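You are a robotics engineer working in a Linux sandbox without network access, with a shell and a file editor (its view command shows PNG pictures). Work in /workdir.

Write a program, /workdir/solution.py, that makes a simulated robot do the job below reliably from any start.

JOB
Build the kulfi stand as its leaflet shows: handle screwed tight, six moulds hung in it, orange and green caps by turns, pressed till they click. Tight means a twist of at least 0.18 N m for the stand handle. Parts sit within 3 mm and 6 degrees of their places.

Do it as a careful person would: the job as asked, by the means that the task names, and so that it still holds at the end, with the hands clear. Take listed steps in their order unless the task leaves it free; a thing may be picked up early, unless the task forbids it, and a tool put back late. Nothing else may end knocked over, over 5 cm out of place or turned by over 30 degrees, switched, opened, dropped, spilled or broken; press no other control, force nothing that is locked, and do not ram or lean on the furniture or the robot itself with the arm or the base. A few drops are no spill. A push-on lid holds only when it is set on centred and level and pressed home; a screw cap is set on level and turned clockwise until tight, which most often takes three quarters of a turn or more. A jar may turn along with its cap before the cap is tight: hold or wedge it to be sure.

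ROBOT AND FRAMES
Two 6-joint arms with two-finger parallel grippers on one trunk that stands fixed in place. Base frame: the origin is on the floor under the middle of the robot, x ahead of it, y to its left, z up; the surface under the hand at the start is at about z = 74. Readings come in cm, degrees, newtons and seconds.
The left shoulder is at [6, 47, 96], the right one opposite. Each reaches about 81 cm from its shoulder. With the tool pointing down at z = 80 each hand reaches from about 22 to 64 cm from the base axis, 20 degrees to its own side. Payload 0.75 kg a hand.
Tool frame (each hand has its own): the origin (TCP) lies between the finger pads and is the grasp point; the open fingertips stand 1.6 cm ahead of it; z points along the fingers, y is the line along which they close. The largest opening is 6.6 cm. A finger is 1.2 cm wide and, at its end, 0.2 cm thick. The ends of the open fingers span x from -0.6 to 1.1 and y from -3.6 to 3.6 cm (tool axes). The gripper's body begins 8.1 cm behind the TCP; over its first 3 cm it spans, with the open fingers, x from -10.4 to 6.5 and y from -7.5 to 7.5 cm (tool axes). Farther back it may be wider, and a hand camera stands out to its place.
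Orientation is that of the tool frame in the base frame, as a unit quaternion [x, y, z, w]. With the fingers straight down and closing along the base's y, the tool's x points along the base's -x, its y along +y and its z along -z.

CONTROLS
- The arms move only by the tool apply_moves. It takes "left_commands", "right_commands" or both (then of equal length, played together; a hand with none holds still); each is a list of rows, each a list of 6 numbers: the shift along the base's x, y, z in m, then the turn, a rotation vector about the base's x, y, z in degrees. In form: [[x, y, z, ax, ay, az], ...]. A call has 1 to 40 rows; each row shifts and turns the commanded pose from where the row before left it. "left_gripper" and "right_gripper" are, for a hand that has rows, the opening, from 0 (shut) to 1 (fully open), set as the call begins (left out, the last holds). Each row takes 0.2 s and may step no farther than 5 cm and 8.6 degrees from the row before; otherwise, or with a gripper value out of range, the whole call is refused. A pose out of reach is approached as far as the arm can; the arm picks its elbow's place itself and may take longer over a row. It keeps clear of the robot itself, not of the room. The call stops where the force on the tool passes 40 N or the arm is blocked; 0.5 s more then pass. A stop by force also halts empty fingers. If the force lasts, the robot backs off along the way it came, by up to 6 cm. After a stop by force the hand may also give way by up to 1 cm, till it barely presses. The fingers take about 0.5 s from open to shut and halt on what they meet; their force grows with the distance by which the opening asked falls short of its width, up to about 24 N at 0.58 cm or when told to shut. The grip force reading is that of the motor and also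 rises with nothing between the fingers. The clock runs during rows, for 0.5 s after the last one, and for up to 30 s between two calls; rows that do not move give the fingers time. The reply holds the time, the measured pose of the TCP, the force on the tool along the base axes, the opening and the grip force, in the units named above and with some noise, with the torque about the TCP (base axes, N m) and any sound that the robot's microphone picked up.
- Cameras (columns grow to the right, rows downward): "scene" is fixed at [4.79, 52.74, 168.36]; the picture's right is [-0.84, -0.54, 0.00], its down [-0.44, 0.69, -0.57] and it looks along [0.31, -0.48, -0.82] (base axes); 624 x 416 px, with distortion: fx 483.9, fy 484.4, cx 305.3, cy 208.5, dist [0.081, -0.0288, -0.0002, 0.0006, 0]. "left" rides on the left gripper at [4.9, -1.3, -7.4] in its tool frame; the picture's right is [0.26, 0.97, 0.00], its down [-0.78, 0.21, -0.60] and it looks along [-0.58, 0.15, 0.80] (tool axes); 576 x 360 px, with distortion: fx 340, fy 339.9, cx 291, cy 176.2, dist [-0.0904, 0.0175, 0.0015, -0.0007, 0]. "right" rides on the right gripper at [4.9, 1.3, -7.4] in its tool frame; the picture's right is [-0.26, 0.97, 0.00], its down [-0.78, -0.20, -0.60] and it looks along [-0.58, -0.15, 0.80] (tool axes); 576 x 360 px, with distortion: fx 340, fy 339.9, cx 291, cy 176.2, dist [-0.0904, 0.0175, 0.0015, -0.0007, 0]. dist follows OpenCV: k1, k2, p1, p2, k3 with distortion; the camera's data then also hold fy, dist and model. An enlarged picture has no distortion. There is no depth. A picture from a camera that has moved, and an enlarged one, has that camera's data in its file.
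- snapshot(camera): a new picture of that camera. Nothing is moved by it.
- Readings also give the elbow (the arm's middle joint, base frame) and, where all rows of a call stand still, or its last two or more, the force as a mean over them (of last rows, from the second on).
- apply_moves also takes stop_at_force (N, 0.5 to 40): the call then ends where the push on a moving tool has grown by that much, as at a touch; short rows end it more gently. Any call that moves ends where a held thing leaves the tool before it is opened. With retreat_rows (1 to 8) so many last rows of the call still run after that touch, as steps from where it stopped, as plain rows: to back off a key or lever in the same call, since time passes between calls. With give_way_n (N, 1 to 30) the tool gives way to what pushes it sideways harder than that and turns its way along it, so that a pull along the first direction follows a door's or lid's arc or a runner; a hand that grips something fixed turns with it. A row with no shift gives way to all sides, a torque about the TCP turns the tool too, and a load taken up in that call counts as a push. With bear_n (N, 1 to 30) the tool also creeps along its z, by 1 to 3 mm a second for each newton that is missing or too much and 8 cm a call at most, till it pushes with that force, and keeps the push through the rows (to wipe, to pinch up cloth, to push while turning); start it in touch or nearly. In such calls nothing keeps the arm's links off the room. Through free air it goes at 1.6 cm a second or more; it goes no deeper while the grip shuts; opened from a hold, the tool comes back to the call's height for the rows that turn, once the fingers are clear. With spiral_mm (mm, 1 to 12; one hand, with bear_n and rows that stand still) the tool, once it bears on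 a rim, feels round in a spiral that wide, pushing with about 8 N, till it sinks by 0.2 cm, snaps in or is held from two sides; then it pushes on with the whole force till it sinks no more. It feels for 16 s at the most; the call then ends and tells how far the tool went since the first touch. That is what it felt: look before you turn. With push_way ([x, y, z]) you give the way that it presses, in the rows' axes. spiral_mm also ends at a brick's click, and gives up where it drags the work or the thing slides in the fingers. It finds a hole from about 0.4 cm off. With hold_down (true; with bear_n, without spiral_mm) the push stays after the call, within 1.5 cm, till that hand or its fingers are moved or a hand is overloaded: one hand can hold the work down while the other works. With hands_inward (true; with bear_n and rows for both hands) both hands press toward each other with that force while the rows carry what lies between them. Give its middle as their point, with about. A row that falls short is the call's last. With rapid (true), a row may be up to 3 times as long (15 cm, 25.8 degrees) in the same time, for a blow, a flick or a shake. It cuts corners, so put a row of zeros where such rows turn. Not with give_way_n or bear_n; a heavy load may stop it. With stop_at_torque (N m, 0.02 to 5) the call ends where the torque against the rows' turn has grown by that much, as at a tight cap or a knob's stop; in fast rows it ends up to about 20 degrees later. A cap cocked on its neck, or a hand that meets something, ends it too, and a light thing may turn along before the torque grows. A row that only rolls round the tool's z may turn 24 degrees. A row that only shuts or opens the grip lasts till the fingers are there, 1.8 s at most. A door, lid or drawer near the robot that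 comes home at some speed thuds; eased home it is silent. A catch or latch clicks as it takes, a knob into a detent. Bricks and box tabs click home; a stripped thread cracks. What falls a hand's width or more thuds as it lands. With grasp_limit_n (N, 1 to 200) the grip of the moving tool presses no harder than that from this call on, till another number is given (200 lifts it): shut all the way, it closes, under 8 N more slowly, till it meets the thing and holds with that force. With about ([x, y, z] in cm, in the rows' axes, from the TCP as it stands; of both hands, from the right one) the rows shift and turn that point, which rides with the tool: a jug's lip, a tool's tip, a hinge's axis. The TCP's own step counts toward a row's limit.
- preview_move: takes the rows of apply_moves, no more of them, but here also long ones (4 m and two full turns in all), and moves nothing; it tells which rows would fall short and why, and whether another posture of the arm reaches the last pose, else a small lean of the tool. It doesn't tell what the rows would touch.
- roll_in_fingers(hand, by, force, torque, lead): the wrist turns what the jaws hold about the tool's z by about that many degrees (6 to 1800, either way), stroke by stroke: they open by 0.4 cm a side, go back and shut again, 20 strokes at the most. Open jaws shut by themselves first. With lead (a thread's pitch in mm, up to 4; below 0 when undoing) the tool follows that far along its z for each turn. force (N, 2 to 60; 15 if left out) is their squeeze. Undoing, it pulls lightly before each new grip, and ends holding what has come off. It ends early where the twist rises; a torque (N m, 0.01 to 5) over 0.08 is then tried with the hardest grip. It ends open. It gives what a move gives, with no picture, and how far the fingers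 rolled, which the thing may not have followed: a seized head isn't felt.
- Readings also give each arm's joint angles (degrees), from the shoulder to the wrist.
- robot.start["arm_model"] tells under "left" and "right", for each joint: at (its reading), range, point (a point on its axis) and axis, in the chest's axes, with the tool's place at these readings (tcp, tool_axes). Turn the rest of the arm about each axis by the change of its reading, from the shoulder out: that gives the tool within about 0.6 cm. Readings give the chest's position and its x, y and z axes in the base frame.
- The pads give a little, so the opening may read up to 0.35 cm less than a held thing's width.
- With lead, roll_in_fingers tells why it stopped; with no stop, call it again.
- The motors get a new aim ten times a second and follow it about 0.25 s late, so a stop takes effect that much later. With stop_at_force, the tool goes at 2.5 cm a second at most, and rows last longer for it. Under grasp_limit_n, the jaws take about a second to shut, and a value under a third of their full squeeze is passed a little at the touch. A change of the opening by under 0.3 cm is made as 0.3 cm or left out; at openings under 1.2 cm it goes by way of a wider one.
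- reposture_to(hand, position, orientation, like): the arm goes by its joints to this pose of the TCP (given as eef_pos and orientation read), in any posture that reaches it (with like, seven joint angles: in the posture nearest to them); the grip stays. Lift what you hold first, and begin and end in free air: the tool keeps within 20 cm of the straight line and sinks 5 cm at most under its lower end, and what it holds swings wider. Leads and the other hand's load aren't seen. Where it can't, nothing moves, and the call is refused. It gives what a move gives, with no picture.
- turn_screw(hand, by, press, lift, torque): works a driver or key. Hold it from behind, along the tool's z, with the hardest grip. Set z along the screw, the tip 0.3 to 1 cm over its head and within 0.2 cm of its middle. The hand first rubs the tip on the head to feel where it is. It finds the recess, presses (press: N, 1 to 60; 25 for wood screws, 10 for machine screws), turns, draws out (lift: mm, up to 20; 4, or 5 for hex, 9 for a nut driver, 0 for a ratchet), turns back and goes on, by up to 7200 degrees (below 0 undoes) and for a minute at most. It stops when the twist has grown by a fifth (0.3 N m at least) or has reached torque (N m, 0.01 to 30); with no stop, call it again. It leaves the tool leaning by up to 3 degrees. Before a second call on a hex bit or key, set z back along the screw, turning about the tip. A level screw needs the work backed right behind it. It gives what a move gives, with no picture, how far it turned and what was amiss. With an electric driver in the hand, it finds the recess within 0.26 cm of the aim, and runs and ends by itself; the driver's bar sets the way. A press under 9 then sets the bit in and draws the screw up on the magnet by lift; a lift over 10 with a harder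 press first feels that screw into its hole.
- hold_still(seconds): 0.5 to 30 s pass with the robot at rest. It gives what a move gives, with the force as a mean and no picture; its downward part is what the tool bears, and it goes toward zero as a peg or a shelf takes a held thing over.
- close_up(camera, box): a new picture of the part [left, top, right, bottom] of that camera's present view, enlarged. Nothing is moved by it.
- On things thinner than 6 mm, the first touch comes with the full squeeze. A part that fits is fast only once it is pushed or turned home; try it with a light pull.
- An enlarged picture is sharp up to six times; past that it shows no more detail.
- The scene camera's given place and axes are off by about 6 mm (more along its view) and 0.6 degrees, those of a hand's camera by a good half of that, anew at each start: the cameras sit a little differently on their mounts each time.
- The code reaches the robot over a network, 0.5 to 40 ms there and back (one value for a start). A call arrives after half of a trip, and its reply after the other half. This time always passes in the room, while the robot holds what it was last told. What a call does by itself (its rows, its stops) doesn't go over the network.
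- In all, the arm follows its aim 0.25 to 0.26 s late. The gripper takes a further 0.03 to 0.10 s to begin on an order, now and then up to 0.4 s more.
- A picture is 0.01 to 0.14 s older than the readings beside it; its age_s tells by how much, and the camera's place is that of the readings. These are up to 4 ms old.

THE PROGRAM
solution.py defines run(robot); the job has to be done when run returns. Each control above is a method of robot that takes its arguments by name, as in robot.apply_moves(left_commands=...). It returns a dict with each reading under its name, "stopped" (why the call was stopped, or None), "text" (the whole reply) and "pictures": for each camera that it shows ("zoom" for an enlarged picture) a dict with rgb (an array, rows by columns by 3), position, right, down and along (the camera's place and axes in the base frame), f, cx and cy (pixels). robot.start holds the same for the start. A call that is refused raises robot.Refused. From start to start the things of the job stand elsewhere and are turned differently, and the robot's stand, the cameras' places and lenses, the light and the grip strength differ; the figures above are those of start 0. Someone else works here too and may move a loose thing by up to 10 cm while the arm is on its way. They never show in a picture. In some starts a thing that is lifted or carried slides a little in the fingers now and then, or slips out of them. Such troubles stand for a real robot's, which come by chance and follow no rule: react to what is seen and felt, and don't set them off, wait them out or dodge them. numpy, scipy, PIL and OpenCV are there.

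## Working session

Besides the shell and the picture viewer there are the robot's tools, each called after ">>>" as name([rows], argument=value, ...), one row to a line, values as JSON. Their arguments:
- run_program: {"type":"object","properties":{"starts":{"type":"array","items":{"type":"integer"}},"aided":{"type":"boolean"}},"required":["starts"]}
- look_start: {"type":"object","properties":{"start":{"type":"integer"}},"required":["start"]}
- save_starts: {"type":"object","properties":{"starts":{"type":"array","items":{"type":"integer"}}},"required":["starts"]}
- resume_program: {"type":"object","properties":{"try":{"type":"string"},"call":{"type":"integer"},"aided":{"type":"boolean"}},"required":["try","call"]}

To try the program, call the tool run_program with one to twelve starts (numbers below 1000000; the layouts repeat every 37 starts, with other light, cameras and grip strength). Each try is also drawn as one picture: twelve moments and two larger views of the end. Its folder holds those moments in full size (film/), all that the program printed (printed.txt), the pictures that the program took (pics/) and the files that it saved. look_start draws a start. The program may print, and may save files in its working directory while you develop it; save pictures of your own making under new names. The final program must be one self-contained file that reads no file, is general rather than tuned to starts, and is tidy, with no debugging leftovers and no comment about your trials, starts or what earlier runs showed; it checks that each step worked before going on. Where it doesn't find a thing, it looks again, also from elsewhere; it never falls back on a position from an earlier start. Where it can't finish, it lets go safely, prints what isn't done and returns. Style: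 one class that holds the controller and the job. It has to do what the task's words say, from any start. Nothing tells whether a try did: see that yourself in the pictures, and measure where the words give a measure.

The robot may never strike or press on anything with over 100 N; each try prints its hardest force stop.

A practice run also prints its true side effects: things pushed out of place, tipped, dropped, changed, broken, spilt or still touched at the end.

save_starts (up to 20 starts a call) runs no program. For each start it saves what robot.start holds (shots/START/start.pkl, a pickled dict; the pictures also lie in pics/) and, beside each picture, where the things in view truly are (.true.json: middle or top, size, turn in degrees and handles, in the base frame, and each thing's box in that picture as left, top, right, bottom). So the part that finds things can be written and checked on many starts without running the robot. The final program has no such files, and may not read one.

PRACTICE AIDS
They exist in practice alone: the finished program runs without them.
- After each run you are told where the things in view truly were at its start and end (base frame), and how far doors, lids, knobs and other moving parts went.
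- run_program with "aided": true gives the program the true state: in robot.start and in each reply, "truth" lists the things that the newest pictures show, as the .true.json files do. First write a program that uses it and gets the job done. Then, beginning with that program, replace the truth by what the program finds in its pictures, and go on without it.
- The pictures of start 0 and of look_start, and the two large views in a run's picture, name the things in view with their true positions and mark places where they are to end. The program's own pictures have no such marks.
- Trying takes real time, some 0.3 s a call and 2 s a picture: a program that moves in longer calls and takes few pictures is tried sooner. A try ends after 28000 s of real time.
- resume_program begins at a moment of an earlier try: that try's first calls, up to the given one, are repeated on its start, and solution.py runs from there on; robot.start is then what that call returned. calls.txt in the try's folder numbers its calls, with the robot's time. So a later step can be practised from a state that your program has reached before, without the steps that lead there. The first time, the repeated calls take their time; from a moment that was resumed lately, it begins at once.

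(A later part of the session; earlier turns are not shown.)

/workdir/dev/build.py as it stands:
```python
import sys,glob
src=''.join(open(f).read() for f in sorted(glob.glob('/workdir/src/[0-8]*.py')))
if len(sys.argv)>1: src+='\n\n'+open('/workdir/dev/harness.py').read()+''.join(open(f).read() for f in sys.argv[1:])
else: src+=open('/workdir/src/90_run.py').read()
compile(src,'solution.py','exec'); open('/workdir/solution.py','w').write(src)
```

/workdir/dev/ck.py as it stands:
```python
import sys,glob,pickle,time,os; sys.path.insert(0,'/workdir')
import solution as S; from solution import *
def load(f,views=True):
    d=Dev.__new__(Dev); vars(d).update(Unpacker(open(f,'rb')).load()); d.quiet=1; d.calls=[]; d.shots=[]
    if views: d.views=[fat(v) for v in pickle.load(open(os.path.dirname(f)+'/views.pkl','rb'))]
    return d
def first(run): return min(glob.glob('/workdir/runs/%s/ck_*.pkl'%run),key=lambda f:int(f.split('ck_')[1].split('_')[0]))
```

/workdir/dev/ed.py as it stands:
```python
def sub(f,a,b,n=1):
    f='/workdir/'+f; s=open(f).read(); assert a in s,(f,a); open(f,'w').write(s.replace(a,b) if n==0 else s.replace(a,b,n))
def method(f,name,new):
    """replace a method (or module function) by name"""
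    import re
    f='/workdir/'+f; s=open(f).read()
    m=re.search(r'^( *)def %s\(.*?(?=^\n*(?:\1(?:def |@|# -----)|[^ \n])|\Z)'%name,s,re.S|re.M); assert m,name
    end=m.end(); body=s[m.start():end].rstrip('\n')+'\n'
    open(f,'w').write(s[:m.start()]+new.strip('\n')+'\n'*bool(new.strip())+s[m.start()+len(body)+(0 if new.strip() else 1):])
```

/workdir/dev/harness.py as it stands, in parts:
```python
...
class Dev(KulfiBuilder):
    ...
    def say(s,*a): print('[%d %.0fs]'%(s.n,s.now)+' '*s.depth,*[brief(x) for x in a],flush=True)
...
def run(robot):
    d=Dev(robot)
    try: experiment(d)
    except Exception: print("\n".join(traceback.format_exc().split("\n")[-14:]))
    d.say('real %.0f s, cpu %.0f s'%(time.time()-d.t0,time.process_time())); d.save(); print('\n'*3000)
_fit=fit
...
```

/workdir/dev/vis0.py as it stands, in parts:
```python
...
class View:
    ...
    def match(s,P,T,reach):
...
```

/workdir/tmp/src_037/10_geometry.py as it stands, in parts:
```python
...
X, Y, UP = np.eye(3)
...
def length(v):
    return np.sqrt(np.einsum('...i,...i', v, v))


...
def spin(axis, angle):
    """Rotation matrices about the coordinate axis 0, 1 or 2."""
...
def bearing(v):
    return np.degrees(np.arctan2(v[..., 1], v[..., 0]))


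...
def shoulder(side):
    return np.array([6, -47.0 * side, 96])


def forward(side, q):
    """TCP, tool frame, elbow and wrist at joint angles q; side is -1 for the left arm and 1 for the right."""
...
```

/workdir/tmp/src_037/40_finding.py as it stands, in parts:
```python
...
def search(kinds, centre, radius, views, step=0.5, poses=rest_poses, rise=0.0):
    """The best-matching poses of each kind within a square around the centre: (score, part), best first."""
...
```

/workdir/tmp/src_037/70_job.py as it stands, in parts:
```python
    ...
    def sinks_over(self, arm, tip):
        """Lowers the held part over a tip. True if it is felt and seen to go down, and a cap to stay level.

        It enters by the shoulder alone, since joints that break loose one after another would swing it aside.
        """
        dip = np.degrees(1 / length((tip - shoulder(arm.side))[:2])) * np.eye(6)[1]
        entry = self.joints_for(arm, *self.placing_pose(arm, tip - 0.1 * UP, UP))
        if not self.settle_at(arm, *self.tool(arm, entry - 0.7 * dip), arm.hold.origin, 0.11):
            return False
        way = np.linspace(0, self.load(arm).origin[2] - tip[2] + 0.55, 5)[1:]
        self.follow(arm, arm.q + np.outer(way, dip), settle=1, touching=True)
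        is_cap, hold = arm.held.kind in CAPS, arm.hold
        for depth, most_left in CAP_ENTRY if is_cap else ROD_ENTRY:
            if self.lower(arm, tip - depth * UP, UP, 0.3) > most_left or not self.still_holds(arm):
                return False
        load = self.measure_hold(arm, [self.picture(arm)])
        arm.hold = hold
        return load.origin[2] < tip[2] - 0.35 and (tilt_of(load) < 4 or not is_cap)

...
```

```bash
cd /workdir && ./q 037 16 1318 1366 "look_at\|CHECKP\| confirm\|lift = True\|take = True\| fetch = [lr]\|release\|search_for" | head -24; ./q 037 16 1498 1545 "look_at\|CHECKP\| confirm\|lift = True\|take = True\| fetch = [lr]\|release\|search_for" | head -24; cat dev/t31.py; cat dev/c.py
```

```text
[1318 1737s] grip = True
[1321 1739s] measure_hold = green cap[43.83 -40.38 80.35] t1.4 s0.90 d0.03 off[-0.07 -0.08 0.25] tilt0
[1324 1745s] measure_hold = green cap[32.45 -7.97 88.28] t0.8 s0.88 d0.03 off[-0.05 0.03 0.28] tilt1
[1324 1745s] bring = visit(right lean1 tilt1 az-149 c0.49 o5.9)
[1327 1750s] resync left
[1331 1758s] measure_hold = green cap[32.43 -8.07 88.] t0.5 s0.82 d0.04 off[-0.07 -0.07 -0.] tilt1
[1331 1758s] measure_stand = True
[1331 1758s] sight = True
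[1341 1765s] lower [32.46 -7.83 83.57] = 0.90 F [0.3 0.1 10.5]
[1341 1765s] sinks_over = False
[1344 1766s] measure_hold = green cap[32.54 -7.62 88.46] t1.9 s0.86 d0.03 off[-0.06 0.08 0.26] tilt2
[1347 1768s] resync left
[1351 1776s] measure_hold = green cap[32.55 -7.75 88.25] t1.6 s0.85 d0.03 off[-0.05 -0.05 0.05] tilt2
[1351 1776s] measure_stand = True
[1351 1776s] sight = True
[1359 1781s] lower [32.44 -7.76 83.47] = 0.10 F [0.4 0.2 2.1]
[1361 1782s] lower [32.44 -7.76 83.07] = 0.44 F [0.6 0.7 10.7]
[1362 1782s] measure_hold = green cap[32.45 -7.73 84.35] t0.4 s0.86 d0.03 off[-0.05 0.07 0.25] tilt0
[1362 1782s] sinks_over = True
[1362 1782s] slip_over = True
[1364 1784s] lower [32.46 -7.71 83.07] 0.00 = 0.42 F [-1.9 -1.6 14.2]
[1366 1785s] lower [32.46 -7.71 83.07] 2.50 = 0.39 F [-1.2 -2.2 15.6]
[1499 1929s] grip = True
[1502 1932s] measure_hold = green cap[35.91 -43.13 80.35] t2.0 s0.91 d0.03 off[-0.19 -0.03 0.35] tilt0
[1505 1936s] measure_hold = green cap[41.76 -13.05 88.08] t0.7 s0.95 d0.03 off[-0.04 0.05 0.28] tilt2
[1505 1936s] bring = visit(right lean11 tilt11 az121 c1.20 o5.9)
[1511 1948s] resync left
[1512 1948s] measure_hold = green cap[41.67 -13.18 87.84] t2.1 s0.73 d0.04 off[-0.13 -0.08 0.04] tilt2
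[1512 1948s] measure_stand = True
[1512 1948s] sight = True
[1518 1954s] lower [41.84 -13.04 83.57] = 0.84 F [-1.5 -0.2 10.]
[1518 1954s] sinks_over = False
[1521 1955s] measure_hold = green cap[41.76 -13.03 88.33] t3.5 s0.94 d0.03 off[-0.04 0.07 0.23] tilt4
[1527 1964s] measure_hold = green cap[41.66 -13.15 88.1] t4.1 s0.79 d0.04 off[-0.14 -0.05 -0.] tilt4
[1527 1964s] measure_stand = True
[1527 1964s] sight = True
[1535 1970s] lower [41.9 -13.05 83.5] = 0.13 F [0.4 1.2 1.6]
[1537 1971s] lower [41.9 -13.05 83.1] = 0.42 F [-0.7 -0.1 8.5]
[1538 1971s] measure_hold = green cap[41.98 -13.1 84.34] t0.8 s0.97 d0.03 off[-0.02 0.1 0.24] tilt0
[1538 1971s] sinks_over = True
[1538 1971s] slip_over = True
[1540 1972s] lower [42. -13.07 83.1] 0.00 = 0.41 F [-1.8 -1.6 9.6]
[1542 1974s] lower [42. -13.07 83.1] 2.50 = 0.41 F [-4.1 -2.9 10.8]
[1544 1975s] lower [42. -13.07 83.1] 5.00 = 0.39 F [-10.8 -9.1 14.4]
from ck import *
import re
rows=[]
for run in sorted(glob.glob('/workdir/runs/%s_*'%sys.argv[1])):
    L=pickle.load(open(run+'/log.pkl','rb')); C={c['n']:c for c in L['calls']}; shots=L['shots']
    lines=open(run+'/printed.txt').read().split('\n'); incap=False
    for i,l in enumerate(lines):
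        if '> cap_mould' in l: incap=True; k=0
        m=re.search(r'bring = visit\((\w+) lean(\S+)',l)
        if m: a=int(m[1]=='right'); lean=m[2]
        m=re.match(r'\[(\d+) .*lower \[(.*?)\] +=\s+(\S+) F',l)
        if incap and m and any('sinks_over' in x for x in lines[i+1:i+3]):
            n=int(m[1]); tip=np.array(m[2].split(),float); low=float(m[3]); k+=1
            s=[v for v in shots if v.n<n][-1]; held=[x for x in s.model if x[3]=='held'][0]
            nxt=[v for v in shots if v.n>n][0]; held=[x for x in nxt.model if x[3]=='held']
            if not held: continue
            held=held[0]; e=L['errors'][a]
            def tool(q):
                t,f=forward(2*a-1,q+e[:6])[:2]; return t+e[6:9],f
            t,f=tool(C[nxt.n]['qs'][a]); o=(held[1]-t)@f
            pos=lambda j:(lambda t,f:t+f@o)(*tool(C[j]['qs'][a]))
            T=[x for x in s.truth if 'centre' in x]; caps=[x for x in T if ' cap' in x['name'] and x['centre'][2]>86]
            ms=[x for x in T if x['name']=='kulfi mould']
            if caps and ms:
                mo=min(ms,key=lambda x:length((x['centre']-tip)[:2])); vis=(np.array(caps[0]['centre'])-mo['centre']-(pos(s.n)-tip))[:2]; tl=caps[0]['tilt']; mt=mo['tilt']
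            else: vis=np.full(2,np.nan); tl=mt=-1
            b,c=(pos(n-2)-tip)[:2],(pos(n)-tip)[:2]
            rows.append((low,run[-2:],n,k,'lr'[a],lean,b,c,vis,length(vis+b),tl,mt,pos(n-2)[2]-tip[2]))
for r in sorted(rows,key=lambda r:r[0]): print('%.2f s%s n%d #%d %s%s before%s after%s vis%s sum%.2f tilt%d m%d z%.2f'%r)
from v import *
D=log(sys.argv[1])
for c in D['calls']:
    if int(sys.argv[2])<=c['n']<=int(sys.argv[3]) and 'left_eef_pos' in c['reply']:
        h=sys.argv[4] if len(sys.argv)>4 else 'left'; k=int(h=='right'); r=c['reply']
        print(c['n'],r['time_s'],c['kw'],'aim',c['aims'][k],'q',c['qs'][k],r[h+'_eef_pos'],'F',r[h+'_contact_force'],'g',r[h+'_finger_gap'])
```

```bash
cd /workdir/dev && cat > t34.py <<'EOF'
"""cap pecks (J2 entry): positions of the cap's origin relative to the aimed tip: hover, after dip, after lower"""
from ck import *
import re
rows=[]
for run in sorted(sum((glob.glob('/workdir/runs/%s_*'%r) for r in sys.argv[1:]),[])):
    L=pickle.load(open(run+'/log.pkl','rb')); C={c['n']:c for c in L['calls']}; shots=L['shots']
    lines=open(run+'/printed.txt').read().split('\n'); incap=False
    for i,l in enumerate(lines):
        if '> cap_mould' in l: incap=True; k=0
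        m=re.search(r'bring = visit\((\w+) lean(\S+)',l)
        if m: a=int(m[1]=='right'); lean=m[2]
        m=re.match(r'\[(\d+) .*lower \[(.*?)\] +=\s+(\S+) F',l)
        if incap and m and 'sight' in lines[i-1]:
            n=int(m[1]); tip=np.array(m[2].split(),float)+1.1*UP; low=float(m[3]); k+=1
            s=[v for v in shots if v.n<n][-1]
            nxt=[v for v in shots if v.n>n][0]; held=[x for x in nxt.model if x[3]=='held']
            if not held: continue
            held=held[0]; e=L['errors'][a]
            def tool(q):
                t,f=forward(2*a-1,q+e[:6])[:2]; return t+e[6:9],f
            t,f=tool(C[nxt.n]['qs'][a]); o=(held[1]-t)@f
            R=spin(2,bearing(tip-shoulder(2*a-1)))
            pos=lambda j:(lambda t,f:t+f@o)(*tool(C[j]['qs'][a]))
            T=[x for x in s.truth if 'centre' in x]; caps=[x for x in T if ' cap' in x['name'] and x['centre'][2]>86]
            ms=[x for x in T if x['name']=='kulfi mould']
            if caps and ms:
                mo=min(ms,key=lambda x:length((x['centre']-tip)[:2])); vis=(np.array(caps[0]['centre'])-mo['centre']-5.1*UP-(pos(s.n)-tip))@R; tl=caps[0]['tilt']; mt=mo['tilt']
            else: vis=np.full(3,np.nan); tl=mt=-1
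            rows.append((low,run[-2:],n,k,'lr'[a],lean,*[(pos(j)-tip)@R for j in (n-4,n-2,n)],vis,tl,mt,(C[n-2]['qs'][a]-C[n-4]['qs'][a]).round(1)))
for r in sorted(rows,key=lambda r:r[0])[-int(os.environ.get('N',99)):]: print(re.sub(' +',' ','%.2f s%s n%d #%d %s%s hov%s dip%s low%s vis%s t%d m%d dq%s'%r))
print(len(rows),'pecks',sum(r[0]>.6 for r in rows),'failed')
EOF
python3 t34.py 037
```

```text
0.06 s16 n1417 #1 r-1 hov[0.09 0.03 0.51] dip[ 0.01 0.01 -0.38] low[-0.01 0.03 -1.04] vis[ 0.05 -0.03 -0.11] t0 m0 dq[-0. 1. -0. 0. -0.2 -0.3]
0.10 s16 n1359 #2 r1 hov[0.18 0.04 0.58] dip[-0.1 0.09 -0.65] low[-0.05 0.02 -1. ] vis[ 0.01 0.11 -0.09] t2 m0 dq[-0. 1.4 0.2 0.2 -0.4 0.1]
0.13 s16 n1468 #1 r0 hov[ 0.07 -0.02 0.54] dip[-0.04 -0.01 0.01] low[ 0.05 -0.01 -0.97] vis[-0.09 0. -0.14] t1 m0 dq[ 0.1 0.5 0.3 -0.1 -0.4 0.3]
0.13 s16 n1535 #2 r11 hov[ 0.08 -0.04 0.54] dip[-0.06 -0.07 -0.47] low[ 0.01 -0.06 -0.97] vis[ 0.12 0.08 -0.03] t4 m0 dq[-0.1 1.1 0.1 0.1 -0.4 -0.4]
0.15 s16 n1275 #1 r-0 hov[0.05 0.02 0.33] dip[-0.15 0.02 -0.54] low[ 0.17 0.04 -0.95] vis[ 0.03 -0.01 -0.05] t0 m0 dq[-0. 0.5 0.8 0. -0.7 -0.2]
0.16 s16 n1220 #1 r-0 hov[ 0.15 -0.01 0.44] dip[-0.18 0.01 -0.67] low[-0.02 -0.1 -0.94] vis[ 0.07 0.14 -0.13] t1 m0 dq[-0.1 0.8 0.8 0.2 -0.6 -0.1]
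0.84 s16 n1518 #1 r11 hov[ 0.1 -0.02 0.65] dip[ 0.11 -0. -0.04] low[ 0.19 0.04 -0.26] vis[ 0.03 0.08 -0.01] t2 m0 dq[ 0. 0.9 -0.2 0.1 -0.2 0. ]
0.90 s16 n1341 #1 r1 hov[ 0.21 -0.07 0.74] dip[ 0.15 0. -0.05] low[ 0.2 -0.05 -0.21] vis[ 0.05 0.01 -0.01] t1 m0 dq[-0. 1. -0.2 0.2 -0.2 -0.1]
8 pecks 2 failed
```

```bash
cd /workdir/dev && cat > t35.py <<'EOF'
from ck import *
L=pickle.load(open('/workdir/runs/%s/log.pkl'%sys.argv[1],'rb')); k=int(sys.argv[2])
for n in map(int,sys.argv[3:]):
  last=None
  for c in L['calls']:
    if n-12<=c['n']<=n and 'left_eef_pos' in c['reply']:
        if last is not None and abs(c['aims'][k]-last['aims'][k]).max()>0: print(c['n'],'daim',c['aims'][k]-last['aims'][k],'dq',c['qs'][k]-last['qs'][k],'lag',c['qs'][k]-c['aims'][k],c['reply'][('left','right')[k]+'_contact_force'])
        last=c
  print()
EOF
python3 t35.py 037_start16 1 1220 1275 1341 1518 1468 | sed 's/  */ /g'
```

```text
1216 daim [-0.69 1.53 1.48 0.71 -3.88 -0.54] dq [-0.06 0.08 0.15 0.48 -0.21 0.05] lag [ 0.24 0.52 -0.05 0.05 0.15 0.2 ] [1.8, 2.3, 0.8]
1218 daim [ 0. -0.35 0.03 0.33 0.03 0.1 ] dq [-0.06 0.78 0.77 0.2 -0.63 -0.1 ] lag [ 0.18 1.65 0.69 -0.08 -0.51 -0. ] [-2.4, -2.7, 0.8]
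1220 daim [ 0. 1.5 0. -0.15 0. 0. ] dq [ 0.08 0.44 -0.28 -0.49 -0.29 0.24] lag [ 0.26 0.59 0.42 -0.42 -0.79 0.24] [-5.5, -7.7, 1.9]

1273 daim [-0.04 0.69 4.08 -0.01 -4.97 -0.01] dq [-0. 0.48 0.77 0.01 -0.68 -0.19] lag [-0.12 0.88 1.11 -0.09 -0.63 0.01] [-2.5, -4.7, 0.7]
1275 daim [0. 0.83 0. 0. 0. 0. ] dq [-0.09 0.91 -0.95 0.28 -0.18 -0.17] lag [-0.2 0.97 0.15 0.19 -0.81 -0.16] [-8.2, -10.1, 0.3]

1335 daim [-0.06 1.31 3.55 0.22 -5.17 -0.07] dq [-0.23 -0. 0.64 -0.48 -0.41 0.36] lag [-0.05 0.41 0.39 -0.64 -0.3 0.4 ] [2.7, 6.3, -0.7]
1337 daim [-0.28 -2.5 0.38 -0.55 -0.07 0.54] dq [-0.1 -0.71 0.01 0.31 -0.03 0.22] lag [ 0.12 2.2 0.03 0.23 -0.25 0.08] [-0.1, 0.1, -2.4]
1339 daim [ 0.09 -0.37 -1.36 0.46 0.34 0.04] dq [-0.01 1.05 -0.16 0.23 -0.15 -0.09] lag [ 0.02 3.63 1.23 0. -0.75 -0.05] [-2.1, -3.9, 2.3]
1341 daim [ 0. 3.76 0.27 0. -0.55 0. ] dq [ 0.17 0.1 0.16 -0.57 -0.43 0.58] lag [ 0.19 -0.03 1.12 -0.57 -0.63 0.52] [0.3, 0.1, 10.5]

1516 daim [ 0.68 2.39 -0.17 -1.78 -1.96 1.07] dq [ 0. 0.91 -0.16 0.08 -0.24 0.01] lag [-0.04 1.21 0.58 0.02 0.03 0.12] [-4.4, -4.0, 3.9]
1518 daim [0. 1.34 0.04 0. 0.07 0. ] dq [-0.09 -0.01 0.52 0.42 -0.96 -0.72] lag [-0.13 -0.14 1.06 0.45 -1. -0.6 ] [-1.5, -0.2, 10.0]

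1466 daim [ 0.4 1.74 2.89 -0.88 -5.1 0.71] dq [ 0.06 0.53 0.25 -0.12 -0.42 0.31] lag [-0.15 0.62 0.43 0.22 -0.38 0.14] [-1.6, -3.8, 8.1]
1468 daim [-0.16 1.28 0. 0.29 0. -0.12] dq [ 0.06 1.22 0.11 -0.16 -1.08 0.27] lag [ 0.07 0.55 0.54 -0.23 -1.46 0.53] [0.6, -0.3, 3.0]
```

```bash
cd /workdir && cat > tmp/e.py <<'EOF'
import sys; sys.path.insert(0,'dev')
from ed import *
sub('src/70_job.py',"tip - 0.1 * UP, UP))","tip + 0.15 * UP, UP))")
sub('src/70_job.py',"entry - 0.7 * dip","entry - 0.35 * dip")
sub('dev/harness.py',"d.say('real %.0f s, cpu %.0f s'%(time.time()-d.t0,time.process_time()))","d.say('real %.0f s, cpu %.0f s, %d MB'%(time.time()-d.t0,time.process_time(),__import__('resource').getrusage(0).ru_maxrss/1024))")
EOF
python3 tmp/e.py && python3 dev/build.py dev/full.py && ./s 0 14 19; df -h /workdir | tail -1
```

```text
14 OK [44.  8.] [53, 66] 94s fL sL dR hL mL m5L mL mL mL mL mL oL gR gL gR oR oR gR
19 OK [ 49. -14.] [74, 53] 106s oR fR sR dR hR mL mL mR mL m5L mR mL NL NL NL NL NL NL NL m5R mR mR oR gR gR oR oR gR
/dev/vda        252G  4.3G   77G   6% /
```

>>> run_program(starts=[21,22,23,24,25,26,28,29], aided=true)

```text
start 21: the program ran to its end; ended at 1251 s after 1062 calls; force stops 0; side effects: none; picture: runs/038_start21/film.png
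truly, at the start (base frame, cm): kulfi stand foot middle [50.5, -0.3, 79.1], turned -53.0 degrees; black sleeve middle [39.3, 32.7, 77.7], turned -76.0 degrees; holed disc middle [63.9, -34.7, 75.8], turned -165.0 degrees; kulfi mould middle [51.1, 40.3, 76.0], turned 177.0 degrees; kulfi mould middle [57.3, 40.0, 78.3], turned -165.0 degrees; kulfi mould middle [68.4, 36.2, 79.1], turned -70.0 degrees; kulfi mould middle [52.0, 22.0, 79.5], turned 90.0 degrees; kulfi mould middle [60.0, 22.0, 79.5], turned 90.0 degrees; kulfi mould middle [68.0, 22.0, 79.5], turned 90.0 degrees; stand handle middle [40.4, 18.8, 76.1], turned 75.0 degrees; orange cap middle [39.5, -23.5, 75.6], turned -96.0 degrees; green cap middle [42.1, -37.8, 75.6], turned 90.0 degrees; orange cap middle [39.0, -30.5, 75.6], turned 84.0 degrees; green cap middle [50.5, -16.2, 75.3], turned 48.0 degrees; orange cap middle [49.2, -30.0, 75.6], turned 90.0 degrees; green cap middle [49.3, -37.8, 75.6], turned 90.0 degrees
truly, at the end (base frame, cm): kulfi stand foot middle [43.9, -7.5, 79.1], turned -80.0 degrees; holed disc middle [43.9, -7.4, 82.0], turned -171.0 degrees; kulfi mould middle [40.1, -2.6, 80.1], turned 155.0 degrees; kulfi mould middle [41.8, -13.2, 80.1], turned -111.0 degrees; kulfi mould middle [47.8, -12.3, 80.1], turned 21.0 degrees; kulfi mould middle [50.0, -6.4, 80.1], turned 110.0 degrees; kulfi mould middle [37.9, -8.4, 80.1], turned 87.0 degrees; kulfi mould middle [46.1, -1.6, 80.1], turned 33.0 degrees; stand handle middle [43.9, -7.5, 87.2], turned 31.0 degrees; orange cap middle [37.9, -8.4, 84.0], turned 141.0 degrees; green cap middle [41.8, -13.2, 84.0], turned -7.0 degrees; orange cap middle [46.1, -1.6, 84.0], turned -160.0 degrees; green cap middle [40.1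, -2.6, 84.0], turned -85.0 degrees; orange cap middle [47.8, -12.3, 84.0], turned 32.0 degrees; green cap middle [50.0, -6.4, 84.0], turned -80.0 degrees; red tiffin tin middle [42.9, 55.2, 76.3], turned -90.0 degrees

start 22: the program ran to its end; ended at 1314 s after 1159 calls; force stops 0; side effects: none; picture: runs/038_start22/film.png
truly, at the start (base frame, cm): kulfi stand foot middle [51.0, -0.5, 79.1], turned 21.0 degrees; black sleeve middle [44.5, 42.3, 77.7], turned -26.0 degrees; holed disc middle [54.5, -25.3, 75.8], turned -89.0 degrees; kulfi mould middle [42.0, 35.0, 79.5], turned 90.0 degrees; kulfi mould middle [50.0, 35.0, 79.5], turned 90.0 degrees; kulfi mould middle [58.0, 35.0, 79.5], turned 90.0 degrees; kulfi mould middle [42.0, 27.0, 79.5], turned 90.0 degrees; kulfi mould middle [43.8, 17.5, 78.3], turned 102.0 degrees; kulfi mould middle [57.8, 20.3, 79.1], turned -39.0 degrees; stand handle middle [27.2, 30.6, 75.7], turned -130.0 degrees; orange cap middle [29.0, -17.3, 75.4], turned -34.0 degrees; green cap middle [30.6, -32.7, 75.6], turned 75.0 degrees; orange cap middle [29.2, -25.2, 75.4], turned -86.0 degrees; green cap middle [40.8, -17.8, 75.6], turned 91.0 degrees; orange cap middle [41.0, -25.6, 75.6], turned 91.0 degrees; green cap middle [38.1, -34.7, 75.6], turned -161.0 degrees
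truly, at the end (base frame, cm): kulfi stand foot middle [34.0, 0.6, 79.1], turned 21.0 degrees; holed disc middle [34.0, 0.6, 82.0], turned -62.0 degrees; kulfi mould middle [30.8, -4.7, 80.1], turned 41.0 degrees; kulfi mould middle [40.1, 0.3, 80.1], turned -174.0 degrees; kulfi mould middle [31.1, 6.1, 80.1], turned -11.0 degrees; kulfi mould middle [37.0, -4.8, 80.1], turned -115.0 degrees; kulfi mould middle [27.8, 0.7, 80.1], turned 117.0 degrees; kulfi mould middle [37.3, 5.9, 80.1], turned 142.0 degrees; stand handle middle [34.0, 0.6, 87.2], turned 58.0 degrees; orange cap middle [31.1, 6.1, 84.0], turned -110.0 degrees; green cap middle [27.8, 0.7, 84.0], turned 75.0 degrees; orange cap middle [40.1, 0.3, 84.0], turned -167.0 degrees; green cap middle [37.0, -4.8, 84.0], turned -12.0 degrees; orange cap middle [30.8, -4.7, 84.0], turned 147.0 degrees; green cap middle [37.3, 5.9, 84.0], turned 51.0 degrees; tiffin lid middle [38.0, 49.8, 75.4], turned 90.0 degrees

start 23: the program ran to its end; ended at 1188 s after 1008 calls; force stops 0; side effects: none; picture: runs/038_start23/film.png
truly, at the start (base frame, cm): kulfi stand foot middle [48.4, -7.6, 79.1], turned 15.0 degrees; black sleeve middle [39.2, 17.0, 77.7], turned 156.0 degrees; holed disc middle [58.9, -33.1, 75.8], turned -86.0 degrees; kulfi mould middle [47.0, 25.0, 79.5], turned 90.0 degrees; kulfi mould middle [55.0, 25.0, 79.5], turned 90.0 degrees; kulfi mould middle [63.0, 25.0, 79.5], turned 90.0 degrees; kulfi mould middle [48.7, 7.1, 78.3], turned -46.0 degrees; kulfi mould middle [55.0, 17.0, 79.5], turned 90.0 degrees; kulfi mould middle [58.8, 7.4, 78.3], turned 118.0 degrees; stand handle middle [33.3, 9.9, 75.8], turned 180.0 degrees; orange cap middle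 [34.7, -23.4, 75.5], turned 139.0 degrees; green cap middle [33.9, -42.8, 75.4], turned -153.0 degrees; orange cap middle [38.3, -34.4, 75.6], turned 94.0 degrees; green cap middle [44.9, -24.3, 75.6], turned -94.0 degrees; orange cap middle [45.5, -33.9, 75.6], turned 94.0 degrees; green cap middle [44.1, -40.7, 75.6], turned 14.0 degrees
truly, at the end (base frame, cm): kulfi stand foot middle [38.8, -4.5, 79.1], turned 11.0 degrees; holed disc middle [38.8, -4.4, 82.0], turned -62.0 degrees; kulfi mould middle [35.5, -9.7, 80.1], turned -120.0 degrees; kulfi mould middle [44.9, -4.7, 80.1], turned 102.0 degrees; kulfi mould middle [35.9, 1.0, 80.1], turned 28.0 degrees; kulfi mould middle [41.7, -9.9, 80.1], turned 0.0 degrees; kulfi mould middle [32.6, -4.2, 80.1], turned 77.0 degrees; kulfi mould middle [42.0, 0.8, 80.1], turned 6.0 degrees; stand handle middle [38.8, -4.5, 87.2], turned 67.0 degrees; orange cap middle [35.9, 1.0, 84.0], turned 112.0 degrees; green cap middle [42.0, 0.8, 84.0], turned 130.0 degrees; orange cap middle [35.5, -9.7, 84.0], turned 142.0 degrees; green cap middle [32.6, -4.2, 84.0], turned 95.0 degrees; orange cap middle [44.9, -4.7, 84.0], turned -141.0 degrees; green cap middle [41.7, -9.9, 84.0], turned 129.0 degrees; tiffin lid middle [43.0, 39.8, 75.4], turned 90.0 degrees

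start 24: the program ran to its end; ended at 1137 s after 956 calls; force stops 0; side effects: none; picture: runs/038_start24/film.png
truly, at the start (base frame, cm): kulfi stand foot middle [55.3, -2.5, 79.1], turned -66.0 degrees; black sleeve middle [58.7, 14.6, 77.7], turned -172.0 degrees; holed disc middle [60.1, -23.9, 75.8], turned 178.0 degrees; kulfi mould middle [47.0, 30.0, 79.5], turned 90.0 degrees; kulfi mould middle [55.0, 30.0, 79.5], turned 90.0 degrees; kulfi mould middle [63.0, 30.0, 79.5], turned 90.0 degrees; kulfi mould middle [49.3, 12.5, 78.3], turned -25.0 degrees; kulfi mould middle [55.0, 22.0, 79.5], turned 90.0 degrees; kulfi mould middle [68.4, 12.3, 78.3], turned 113.0 degrees; stand handle middle [40.8, 25.0, 76.1], turned -26.0 degrees; orange cap middle [33.0, -22.6, 75.4], turned -56.0 degrees; green cap middle [34.6, -41.4, 75.3], turned 124.0 degrees; orange cap middle [34.5, -31.6, 75.6], turned -2.0 degrees; green cap middle [45.7, -17.4, 75.6], turned 106.0 degrees; orange cap middle [45.1, -29.4, 75.6], turned 92.0 degrees; green cap middle [45.3, -37.2, 75.6], turned 92.0 degrees
truly, at the end (base frame, cm): kulfi stand foot middle [38.7, -4.3, 79.1], turned -80.0 degrees; holed disc middle [38.6, -4.3, 82.0], turned -152.0 degrees; kulfi mould middle [33.2, -7.3, 80.1], turned 89.0 degrees; kulfi mould middle [38.5, -10.4, 80.1], turned 169.0 degrees; kulfi mould middle [44.1, -1.4, 80.1], turned 28.0 degrees; kulfi mould middle [44.0, -7.5, 80.1], turned 21.0 degrees; kulfi mould middle [33.4, -1.0, 80.1], turned 58.0 degrees; kulfi mould middle [38.9, 1.9, 80.1], turned 32.0 degrees; stand handle middle [38.7, -4.3, 87.2], turned 66.0 degrees; orange cap middle [38.5, -10.4, 84.0], turned -141.0 degrees; green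 cap middle [38.9, 1.9, 84.0], turned 15.0 degrees; orange cap middle [33.4, -1.0, 84.0], turned -33.0 degrees; green cap middle [44.0, -7.5, 84.0], turned -110.0 degrees; orange cap middle [44.1, -1.4, 84.0], turned -100.0 degrees; green cap middle [33.2, -7.3, 84.0], turned 140.0 degrees; red tiffin tin middle [37.9, 55.2, 76.3], turned -90.0 degrees

start 25: the program ran to its end; ended at 2536 s after 1731 calls; force stops 0; side effects: none; picture: runs/038_start25/film.png
truly, at the start (base frame, cm): kulfi stand foot middle [46.3, -6.8, 79.1], turned 167.0 degrees; black sleeve middle [35.4, 28.9, 77.7], turned -20.0 degrees; holed disc middle [58.0, -38.0, 75.8], turned -2.0 degrees; kulfi mould middle [41.5, 21.9, 76.5], turned 39.0 degrees; kulfi mould middle [51.7, 31.4, 79.1], turned -76.0 degrees; kulfi mould middle [62.6, 24.5, 79.5], turned 93.0 degrees; kulfi mould middle [39.9, 14.0, 79.1], turned 18.0 degrees; kulfi mould middle [55.0, 16.1, 79.5], turned 93.0 degrees; kulfi mould middle [63.0, 16.5, 79.5], turned 93.0 degrees; stand handle middle [32.2, 11.3, 75.7], turned 124.0 degrees; orange cap middle [36.7, -25.5, 75.6], turned 146.0 degrees; green cap middle [37.3, -42.8, 75.6], turned 90.0 degrees; orange cap middle [37.3, -35.0, 75.6], turned 90.0 degrees; green cap middle [47.1, -21.1, 75.3], turned -155.0 degrees; orange cap middle [44.5, -35.0, 75.6], turned 90.0 degrees; green cap middle [44.7, -45.1, 75.6], turned 169.0 degrees
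truly, at the end (base frame, cm): kulfi stand foot middle [38.8, -4.0, 79.1], turned 168.0 degrees; holed disc middle [38.8, -4.0, 82.0], turned 30.0 degrees; kulfi mould middle [38.8, 2.2, 80.1], turned 115.0 degrees; kulfi mould middle [33.5, -7.1, 80.1], turned 50.0 degrees; kulfi mould middle [33.5, -0.9, 80.1], turned 93.0 degrees; kulfi mould middle [39.0, -10.3, 80.1], turned 56.0 degrees; kulfi mould middle [44.3, -7.0, 80.1], turned -83.0 degrees; kulfi mould middle [44.2, -0.9, 80.1], turned 16.0 degrees; stand handle middle [38.8, -4.0, 87.2], turned 163.0 degrees; orange cap middle [44.3, -7.0, 84.0], turned -133.0 degrees; green cap middle [33.5, -0.9, 84.0], turned 137.0 degrees; orange cap middle [33.5, -7.1, 84.0], turned 118.0 degrees; green cap middle [44.2, -0.9, 84.0], turned -130.0 degrees; orange cap middle [38.8, 2.2, 84.0], turned -9.0 degrees; green cap middle [39.0, -10.3, 84.0], turned 113.0 degrees; red tiffin tin middle [37.9, 50.2, 76.3], turned -90.0 degrees

start 26: the program ran to its end; ended at 1089 s after 943 calls; force stops 0; side effects: none; picture: runs/038_start26/film.png
truly, at the start (base frame, cm): kulfi stand foot middle [43.8, 1.4, 79.1], turned 27.0 degrees; black sleeve middle [33.0, 30.9, 77.7], turned -138.0 degrees; holed disc middle [59.8, -29.7, 75.8], turned 98.0 degrees; kulfi mould middle [44.6, 33.8, 79.5], turned 88.0 degrees; kulfi mould middle [51.8, 39.9, 79.1], turned -123.0 degrees; kulfi mould middle [60.6, 33.3, 79.5], turned 88.0 degrees; kulfi mould middle [46.5, 17.7, 79.1], turned 72.0 degrees; kulfi mould middle [52.4, 25.6, 79.5], turned 88.0 degrees; kulfi mould middle [54.7, 18.4, 79.1], turned 175.0 degrees; stand handle middle [33.3, 18.0, 76.1], turned 0.0 degrees; orange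 cap middle [27.2, -17.2, 75.3], turned 158.0 degrees; green cap middle [30.2, -35.2, 75.6], turned 169.0 degrees; orange cap middle [32.3, -25.0, 75.6], turned 90.0 degrees; green cap middle [39.8, -15.0, 75.6], turned 6.0 degrees; orange cap middle [39.5, -25.0, 75.6], turned 90.0 degrees; green cap middle [42.9, -33.9, 75.6], turned 114.0 degrees
truly, at the end (base frame, cm): kulfi stand foot middle [33.7, 0.4, 79.1], turned 31.0 degrees; holed disc middle [33.8, 0.3, 82.0], turned 151.0 degrees; kulfi mould middle [28.5, -2.9, 80.1], turned -48.0 degrees; kulfi mould middle [34.0, -5.9, 80.1], turned -162.0 degrees; kulfi mould middle [33.6, 6.5, 80.1], turned -107.0 degrees; kulfi mould middle [39.3, -2.7, 80.1], turned 81.0 degrees; kulfi mould middle [28.4, 3.4, 80.1], turned 38.0 degrees; kulfi mould middle [39.0, 3.5, 80.1], turned -81.0 degrees; stand handle middle [33.7, 0.4, 87.2], turned 73.0 degrees; orange cap middle [33.6, 6.5, 84.0], turned 69.0 degrees; green cap middle [39.0, 3.5, 84.0], turned 164.0 degrees; orange cap middle [28.5, -2.9, 84.0], turned 87.0 degrees; green cap middle [28.4, 3.4, 84.0], turned 131.0 degrees; orange cap middle [39.3, -2.7, 84.0], turned 166.0 degrees; green cap middle [34.0, -5.9, 84.0], turned -161.0 degrees

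start 28: the program ran to its end; ended at 597 s after 461 calls; force stops 0; side effects: none; picture: runs/038_start28/film.png
truly, at the start (base frame, cm): kulfi stand foot middle [38.7, 5.2, 79.1], turned -39.0 degrees; black sleeve middle [39.4, 24.9, 77.7], turned -173.0 degrees; holed disc middle [56.3, -17.8, 75.8], turned 3.0 degrees; kulfi mould middle [44.7, 34.7, 79.5], turned 88.0 degrees; kulfi mould middle [55.3, 40.6, 79.1], turned -146.0 degrees; kulfi mould middle [62.9, 41.0, 79.1], turned -20.0 degrees; kulfi mould middle [44.4, 26.7, 79.5], turned 88.0 degrees; kulfi mould middle [52.4, 26.4, 79.5], turned 88.0 degrees; kulfi mould middle [60.4, 26.1, 79.5], turned 88.0 degrees; stand handle middle [32.4, 30.9, 75.9], turned -163.0 degrees; orange cap middle [28.6, -12.1, 75.3], turned 89.0 degrees; green cap middle [32.3, -32.8, 75.6], turned 90.0 degrees; orange cap middle [32.3, -25.0, 75.6], turned 90.0 degrees; green cap middle [40.5, -14.7, 75.6], turned 85.0 degrees; orange cap middle [39.5, -25.0, 75.6], turned 90.0 degrees; green cap middle [41.4, -35.3, 75.6], turned -112.0 degrees
truly, at the end (base frame, cm): kulfi stand foot middle [34.2, 1.6, 79.1], turned -42.0 degrees; black sleeve middle [34.2, 1.6, 78.1], turned 48.0 degrees; holed disc middle [34.3, 2.1, 84.5], turned 26.0 degrees; kulfi mould middle [55.3, 40.6, 79.1], turned -146.0 degrees; kulfi mould middle [62.9, 41.0, 79.1], turned -20.0 degrees; kulfi mould middle [44.4, 26.7, 79.5], turned 88.0 degrees; kulfi mould middle [52.4, 26.4, 79.5], turned 88.0 degrees; kulfi mould middle [60.4, 26.1, 79.5], turned 88.0 degrees; stand handle middle [32.4, 30.9, 75.9], turned -161.0 degrees; orange cap middle [28.6, -12.1, 75.3], turned 89.0 degrees; green cap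 middle [32.3, -32.8, 75.6], turned 90.0 degrees; orange cap middle [32.3, -25.0, 75.6], turned 90.0 degrees; green cap middle [40.5, -14.7, 75.6], turned 85.0 degrees; orange cap middle [39.5, -25.0, 75.6], turned 90.0 degrees; green cap middle [41.4, -35.3, 75.6], turned -112.0 degrees; tiffin lid middle [38.0, 49.8, 75.4], turned 90.0 degrees

start 29: the program ran to its end; ended at 1152 s after 1028 calls; force stops 0; side effects: none; picture: runs/038_start29/film.png
truly, at the start (base frame, cm): kulfi stand foot middle [56.9, 3.9, 79.1], turned 18.0 degrees; black sleeve middle [48.1, 41.6, 77.7], turned 27.0 degrees; holed disc middle [66.6, -16.7, 75.8], turned 93.0 degrees; kulfi mould middle [42.6, 32.7, 79.1], turned 60.0 degrees; kulfi mould middle [60.0, 35.0, 79.5], turned 90.0 degrees; kulfi mould middle [68.0, 35.0, 79.5], turned 90.0 degrees; kulfi mould middle [52.0, 27.0, 79.5], turned 90.0 degrees; kulfi mould middle [60.0, 27.0, 79.5], turned 90.0 degrees; kulfi mould middle [65.7, 19.2, 79.1], turned -143.0 degrees; stand handle middle [38.5, 16.0, 75.3], turned -119.0 degrees; orange cap middle [40.7, -14.9, 75.6], turned -151.0 degrees; green cap middle [42.3, -32.8, 75.6], turned 90.0 degrees; orange cap middle [37.7, -23.0, 75.4], turned 25.0 degrees; green cap middle [51.3, -11.1, 75.3], turned 100.0 degrees; orange cap middle [46.3, -25.1, 75.6], turned -173.0 degrees; green cap middle [49.8, -37.1, 75.6], turned -59.0 degrees
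truly, at the end (base frame, cm): kulfi stand foot middle [45.3, 9.7, 79.1], turned 16.0 degrees; holed disc middle [45.2, 9.7, 82.0], turned 120.0 degrees; kulfi mould middle [42.1, 4.4, 80.1], turned 5.0 degrees; kulfi mould middle [48.2, 4.3, 80.1], turned 67.0 degrees; kulfi mould middle [51.5, 9.6, 80.1], turned 38.0 degrees; kulfi mould middle [48.4, 15.1, 80.1], turned -143.0 degrees; kulfi mould middle [39.0, 9.7, 80.1], turned 81.0 degrees; kulfi mould middle [42.2, 15.2, 80.1], turned -172.0 degrees; stand handle middle [45.3, 9.7, 87.2], turned -118.0 degrees; orange cap middle [42.2, 15.2, 84.0], turned -147.0 degrees; green cap middle [48.2, 4.3, 84.0], turned -105.0 degrees; orange cap middle [42.1, 4.4, 84.0], turned -109.0 degrees; green cap middle [48.4, 15.1, 84.0], turned 55.0 degrees; orange cap middle [51.5, 9.6, 84.0], turned 142.0 degrees; green cap middle [39.0, 9.7, 84.0], turned -130.0 degrees; tiffin lid middle [48.0, 49.8, 75.4], turned 90.0 degrees
```

```bash
cd /workdir; N=12 ./a 038 21 22 23 24 26 29; N=40 ./a 038 25; ./q 038 28 395 470 "look_at\|CHECKP\| confirm\|lift = True\|take = True\| fetch = [lr]\|search_for" | tail -60
```

```text
== 21
[98 94s] stock mould:doubtful
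[104 131s] > put_aside green cap[50.9 -15.8 75.36] t12.8 *
[136 167s] put_aside = True
[400 467s] STOPPED apply_moves stopped in row 7 (right hand): the torque grew by the amount asked; the command
[408 470s] tighten right = 0.46
[513 604s] measure_stand = False
[529 628s] PREVIEW left hand would fall short: row 1, 2, 3, 4 (row 1: the arm would meet the other arm; short 
[1062 1251s] VERDICT s1 d1 h1 m6 c6 ogogog
[1062 1251s] real 2095 s, cpu 182 s, 354 MB
== 22
[241 287s] check_seat = False
[241 287s] thread = False
[253 299s] check_seat = False
[308 360s] thread = False
[489 557s] tighten left = 0.41
[595 696s] grip = False
[748 858s] sinks_over = False
[757 870s] slip_over = False
[757 870s] cap_mould = False
[827 963s] sinks_over = False
[1159 1314s] VERDICT s1 d1 h1 m6 c6 ogogog
[1159 1314s] real 2187 s, cpu 183 s, 362 MB
== 23
[244 288s] check_seat = False
[244 288s] thread = False
[256 299s] check_seat = False
[405 480s] STOPPED apply_moves stopped in row 15 (right hand): the torque grew by the amount asked; the comman
[415 485s] tighten right = 0.37
[690 793s] bring = None
[690 793s] cap_mould = False
[806 940s] sinks_over = False
[1008 1188s] VERDICT s1 d1 h1 m6 c6 ogogog
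[1008 1188s] real 1969 s, cpu 161 s, 354 MB
== 24
[205 238s] grip = False
[380 450s] STOPPED apply_moves stopped in row 15 (right hand): the torque grew by the amount asked; the comman
[390 455s] tighten right = 0.38
[429 520s] measure_stand = False
[502 614s] measure_stand = False
[757 908s] sinks_over = False
[956 1136s] VERDICT s1 d1 h1 m6 c6 gogogo
[956 1136s] real 1921 s, cpu 167 s, 354 MB
== 26
[98 94s] stock mould:doubtful
[267 324s] measure_stand = False
[279 341s] search_stand = None
[320 389s] sinks_over = False
[410 483s] STOPPED apply_moves stopped in row 3 (left hand): the torque grew by the amount asked; the commande
[418 486s] tighten left = 0.53
[943 1089s] VERDICT s1 d1 h1 m6 c6 ogogog
[943 1089s] real 1852 s, cpu 171 s, 368 MB
== 29
[98 92s] > put_aside handle[38.61 16.05 75.51] t86.6 *
[126 145s] put_aside = True
[241 274s] sinks_over = False
[389 433s] tighten left = 0.39
[444 500s] bring = None
[444 500s] hang_mould = False
[975 1095s] sinks_over = False
[1028 1152s] VERDICT s1 d1 h1 m6 c6 ogogog
[1028 1152s] real 1963 s, cpu 177 s, 353 MB
== 25
[98 92s] stock mould:doubtful
[633 1048s] sinks_over = False
[712 1133s] PREVIEW right hand would fall short: row 7, 8 (row 7: the arm would meet the other arm; short by 1
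[712 1133s] travel right [80.61 4.59 121.88 -52.53 48.09 48.7] = False
[713 1133s] PREVIEW right hand would fall short: row 3, 4, 5 (row 3: the arm would meet the other arm; short b
[713 1133s] travel right [88.55 13.89 118.91 -64.98 63.89 29.32] = False
[714 1133s] PREVIEW right hand would fall short: row 13, 14, 15 (row 13: the arm would meet the other arm; sho
[714 1133s] travel right [80.48 5.32 119.58 -48.94 41.43 93.43] = False
[775 1218s] STOPPED apply_moves stopped in row 15 (right hand): the torque grew by the amount asked; the comma
[783 1222s] tighten right = 0.37
[1596 2388s] sinks_over = False
[1731 2536s] VERDICT s1 d1 h1 m6 c6 ogogog
[1731 2536s] real 3378 s, cpu 721 s, 500 MB
[403 525s] measure_stand = True
[403 525s] search_stand = None
[409 532s] measure_stand = True
[409 532s] > thread disc
[409 532s] > fetch [disc[19.96 12.4 82.2] t111.4] [disc[34.06 1.99 82.31] t0.0]
[409 532s] plan_move = None
[409 532s] plan_clearing = None
[409 532s] > nudge disc[19.96 12.4 82.2] t111.4
[409 532s] plan_nudge disc[19.96 12.4 82.2] t111.4 = None
[409 532s] nudge = False
[409 532s] fetch = None
[409 532s] thread = False
[415 538s] measure_stand = False
[427 554s] measure_stand = True
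[427 554s] search_stand = None
[433 562s] measure_stand = True
[433 562s] > thread disc
[433 562s] > fetch [disc[19.96 12.4 82.2] t111.4] [disc[34.05 1.98 82.28] t0.0]
[433 562s] plan_move = None
[433 562s] plan_clearing = None
[433 562s] > nudge disc[19.96 12.4 82.2] t111.4
[433 562s] plan_nudge disc[19.96 12.4 82.2] t111.4 = None
[433 562s] nudge = False
[433 562s] fetch = None
[433 562s] thread = False
[439 568s] measure_stand = False
[451 582s] measure_stand = True
[451 582s] search_stand = None
[457 589s] measure_stand = True
[457 589s] > thread disc
[457 589s] > fetch [disc[19.96 12.4 82.2] t111.4] [disc[34.04 2.03 82.27] t0.0]
[457 589s] plan_move = None
[457 589s] plan_clearing = None
[457 589s] > nudge disc[19.96 12.4 82.2] t111.4
[457 589s] plan_nudge disc[19.96 12.4 82.2] t111.4 = None
[457 589s] nudge = False
[457 589s] fetch = None
[457 589s] thread = False
Not done: put the disc on the rod, put the handle on the rod, screw the handle tight, hang the moulds, press the caps on
[461 597s] VERDICT s1 d0 h0 m0 c0 
[461 597s] real 1049 s, cpu 173 s, 303 MB
```

```bash
cd /workdir && W=190 ./q 038 28 195 295 "look_at\|CHECKP\| confirm\|lift = True\|take = True\| fetch = [lr]\|search_for" | head -70; ls runs/038_start28
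```

```text
[196 233s] rate disc[56.46 -17.36 75.96] t0.3 s0.86 r2.00 d0.02 n361 [0.16 0.44 0.16]
[203 238s] grip = True
[206 240s] measure_hold = disc[56.44 -17.38 80.76] t0.2 s0.80 d0.03 off[0.14 0.42 0.16] tilt0
[211 252s] measure_hold = disc[34.24 2.23 93.05] t0.4 s0.90 d0.03 off[-0.06 0.33 0.05] tilt1
[211 252s] bring = visit(right lean-11 tilt11 az-120 c0.19 o4.0)
[217 265s] measure_hold = disc[34.14 2.27 93.18] t0.3 s0.78 d0.02 off[-0.16 0.37 0.18] tilt1
[217 265s] measure_stand = True
[217 265s] sight = True
[229 273s] lower [34.24 1.86 83.14] = 0.70 F [-2.2 -1.4 3.4]
[229 273s] sinks_over = False
[232 276s] measure_hold = disc[34.19 1.71 93.03] t2.0 s0.87 d0.03 off[-0.01 0.31 0.13] tilt2
[238 286s] measure_hold = disc[34.07 1.8 93.19] t2.2 s0.81 d0.02 off[-0.13 0.4 0.19] tilt2
[238 286s] measure_stand = True
[238 286s] sight = True
[246 293s] lower [34.23 1.9 83.15] = 0.68 F [-1.7 -5. 2.8]
[247 293s] measure_hold = disc[34.33 2.01 84.85] t0.2 s0.94 d0.03 off[0.03 0.31 0.05] tilt0
[247 293s] sinks_over = True
[247 293s] slip_over = True
[249 294s] lower [34.34 2.01 82.9] = 0.90 F [-4.5 -9.5 3.6]
[255 298s] release right 4.00 = pic255
[263 310s] measure_stand = True
[263 310s] check_seat = False
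[263 310s] thread = False
[266 314s] resync left
[270 318s] measure_stand = True
[270 318s] > thread disc
[282 334s] candidates = [disc[33.72 1.52 82.99] t1.3 s0.11 r0.27 d0.02, disc[33.64 1.45 83.05] t0.9 s0.11 r0.27 d0.03 ..3]
[282 334s] candidates = [disc[23.74 -10.75 75.01] t1.6 s0.11 r0.25 d0.07, disc[47.53 -3.4 75.6] t1.5 s0.11 r0.25 d0.05 ..60]
[282 334s] candidates = [disc[33.72 1.52 82.99] t1.3 s0.11 r0.27 d0.02, disc[33.64 1.45 83.05] t0.9 s0.11 r0.27 d0.03 ..3]
[282 334s] candidates = [disc[21.95 12.58 82.54] t70.6 s0.54 r1.26 d0.08, disc[21.82 17.4 82.78] t70.6 s0.52 r1.21 d0.28 ..60]
[282 334s] candidates = [disc[34.15 -13.53 77.26] t0.9 s0.13 r0.30 d0.05, disc[31.62 0.53 78.14] t0.8 s0.12 r0.28 d0.03 ..60]
[282 334s] candidates = [disc[33.96 1.32 81.68] t1.8 s0.13 r0.31 d0.03, disc[31.83 1.12 81.] t2.4 s0.12 r0.28 d0.03 ..60]
[282 334s] candidates = [disc[33.84 2.2 82.85] t0.8 s0.11 r0.26 d0.02, disc[42.43 -1.68 83.6] t3.0 s0.11 r0.25 d0.03 ..60]
[288 370s] rate disc[21.35 12.73 81.94] t63.2 s0.30 r0.70 d0.14 n471 [-13.15 10.73 -2.56]
[294 376s] rate disc[21.87 17.59 82.93] t69.1 s0.28 r0.66 d0.16 n451 [-12.63 15.59 -1.57]
calls.txt
ck_125_sleeve.pkl
ck_189_disc.pkl
ck_270_disc.pkl
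ck_365_disc.pkl
ck_371_disc.pkl
ck_377_disc.pkl
ck_383_disc.pkl
ck_409_disc.pkl
ck_433_disc.pkl
ck_457_disc.pkl
ck_461_disc.pkl
ck_98_stand.pkl
film
film.png
log.pkl
pics
printed.txt
solution.py
views.pkl
```

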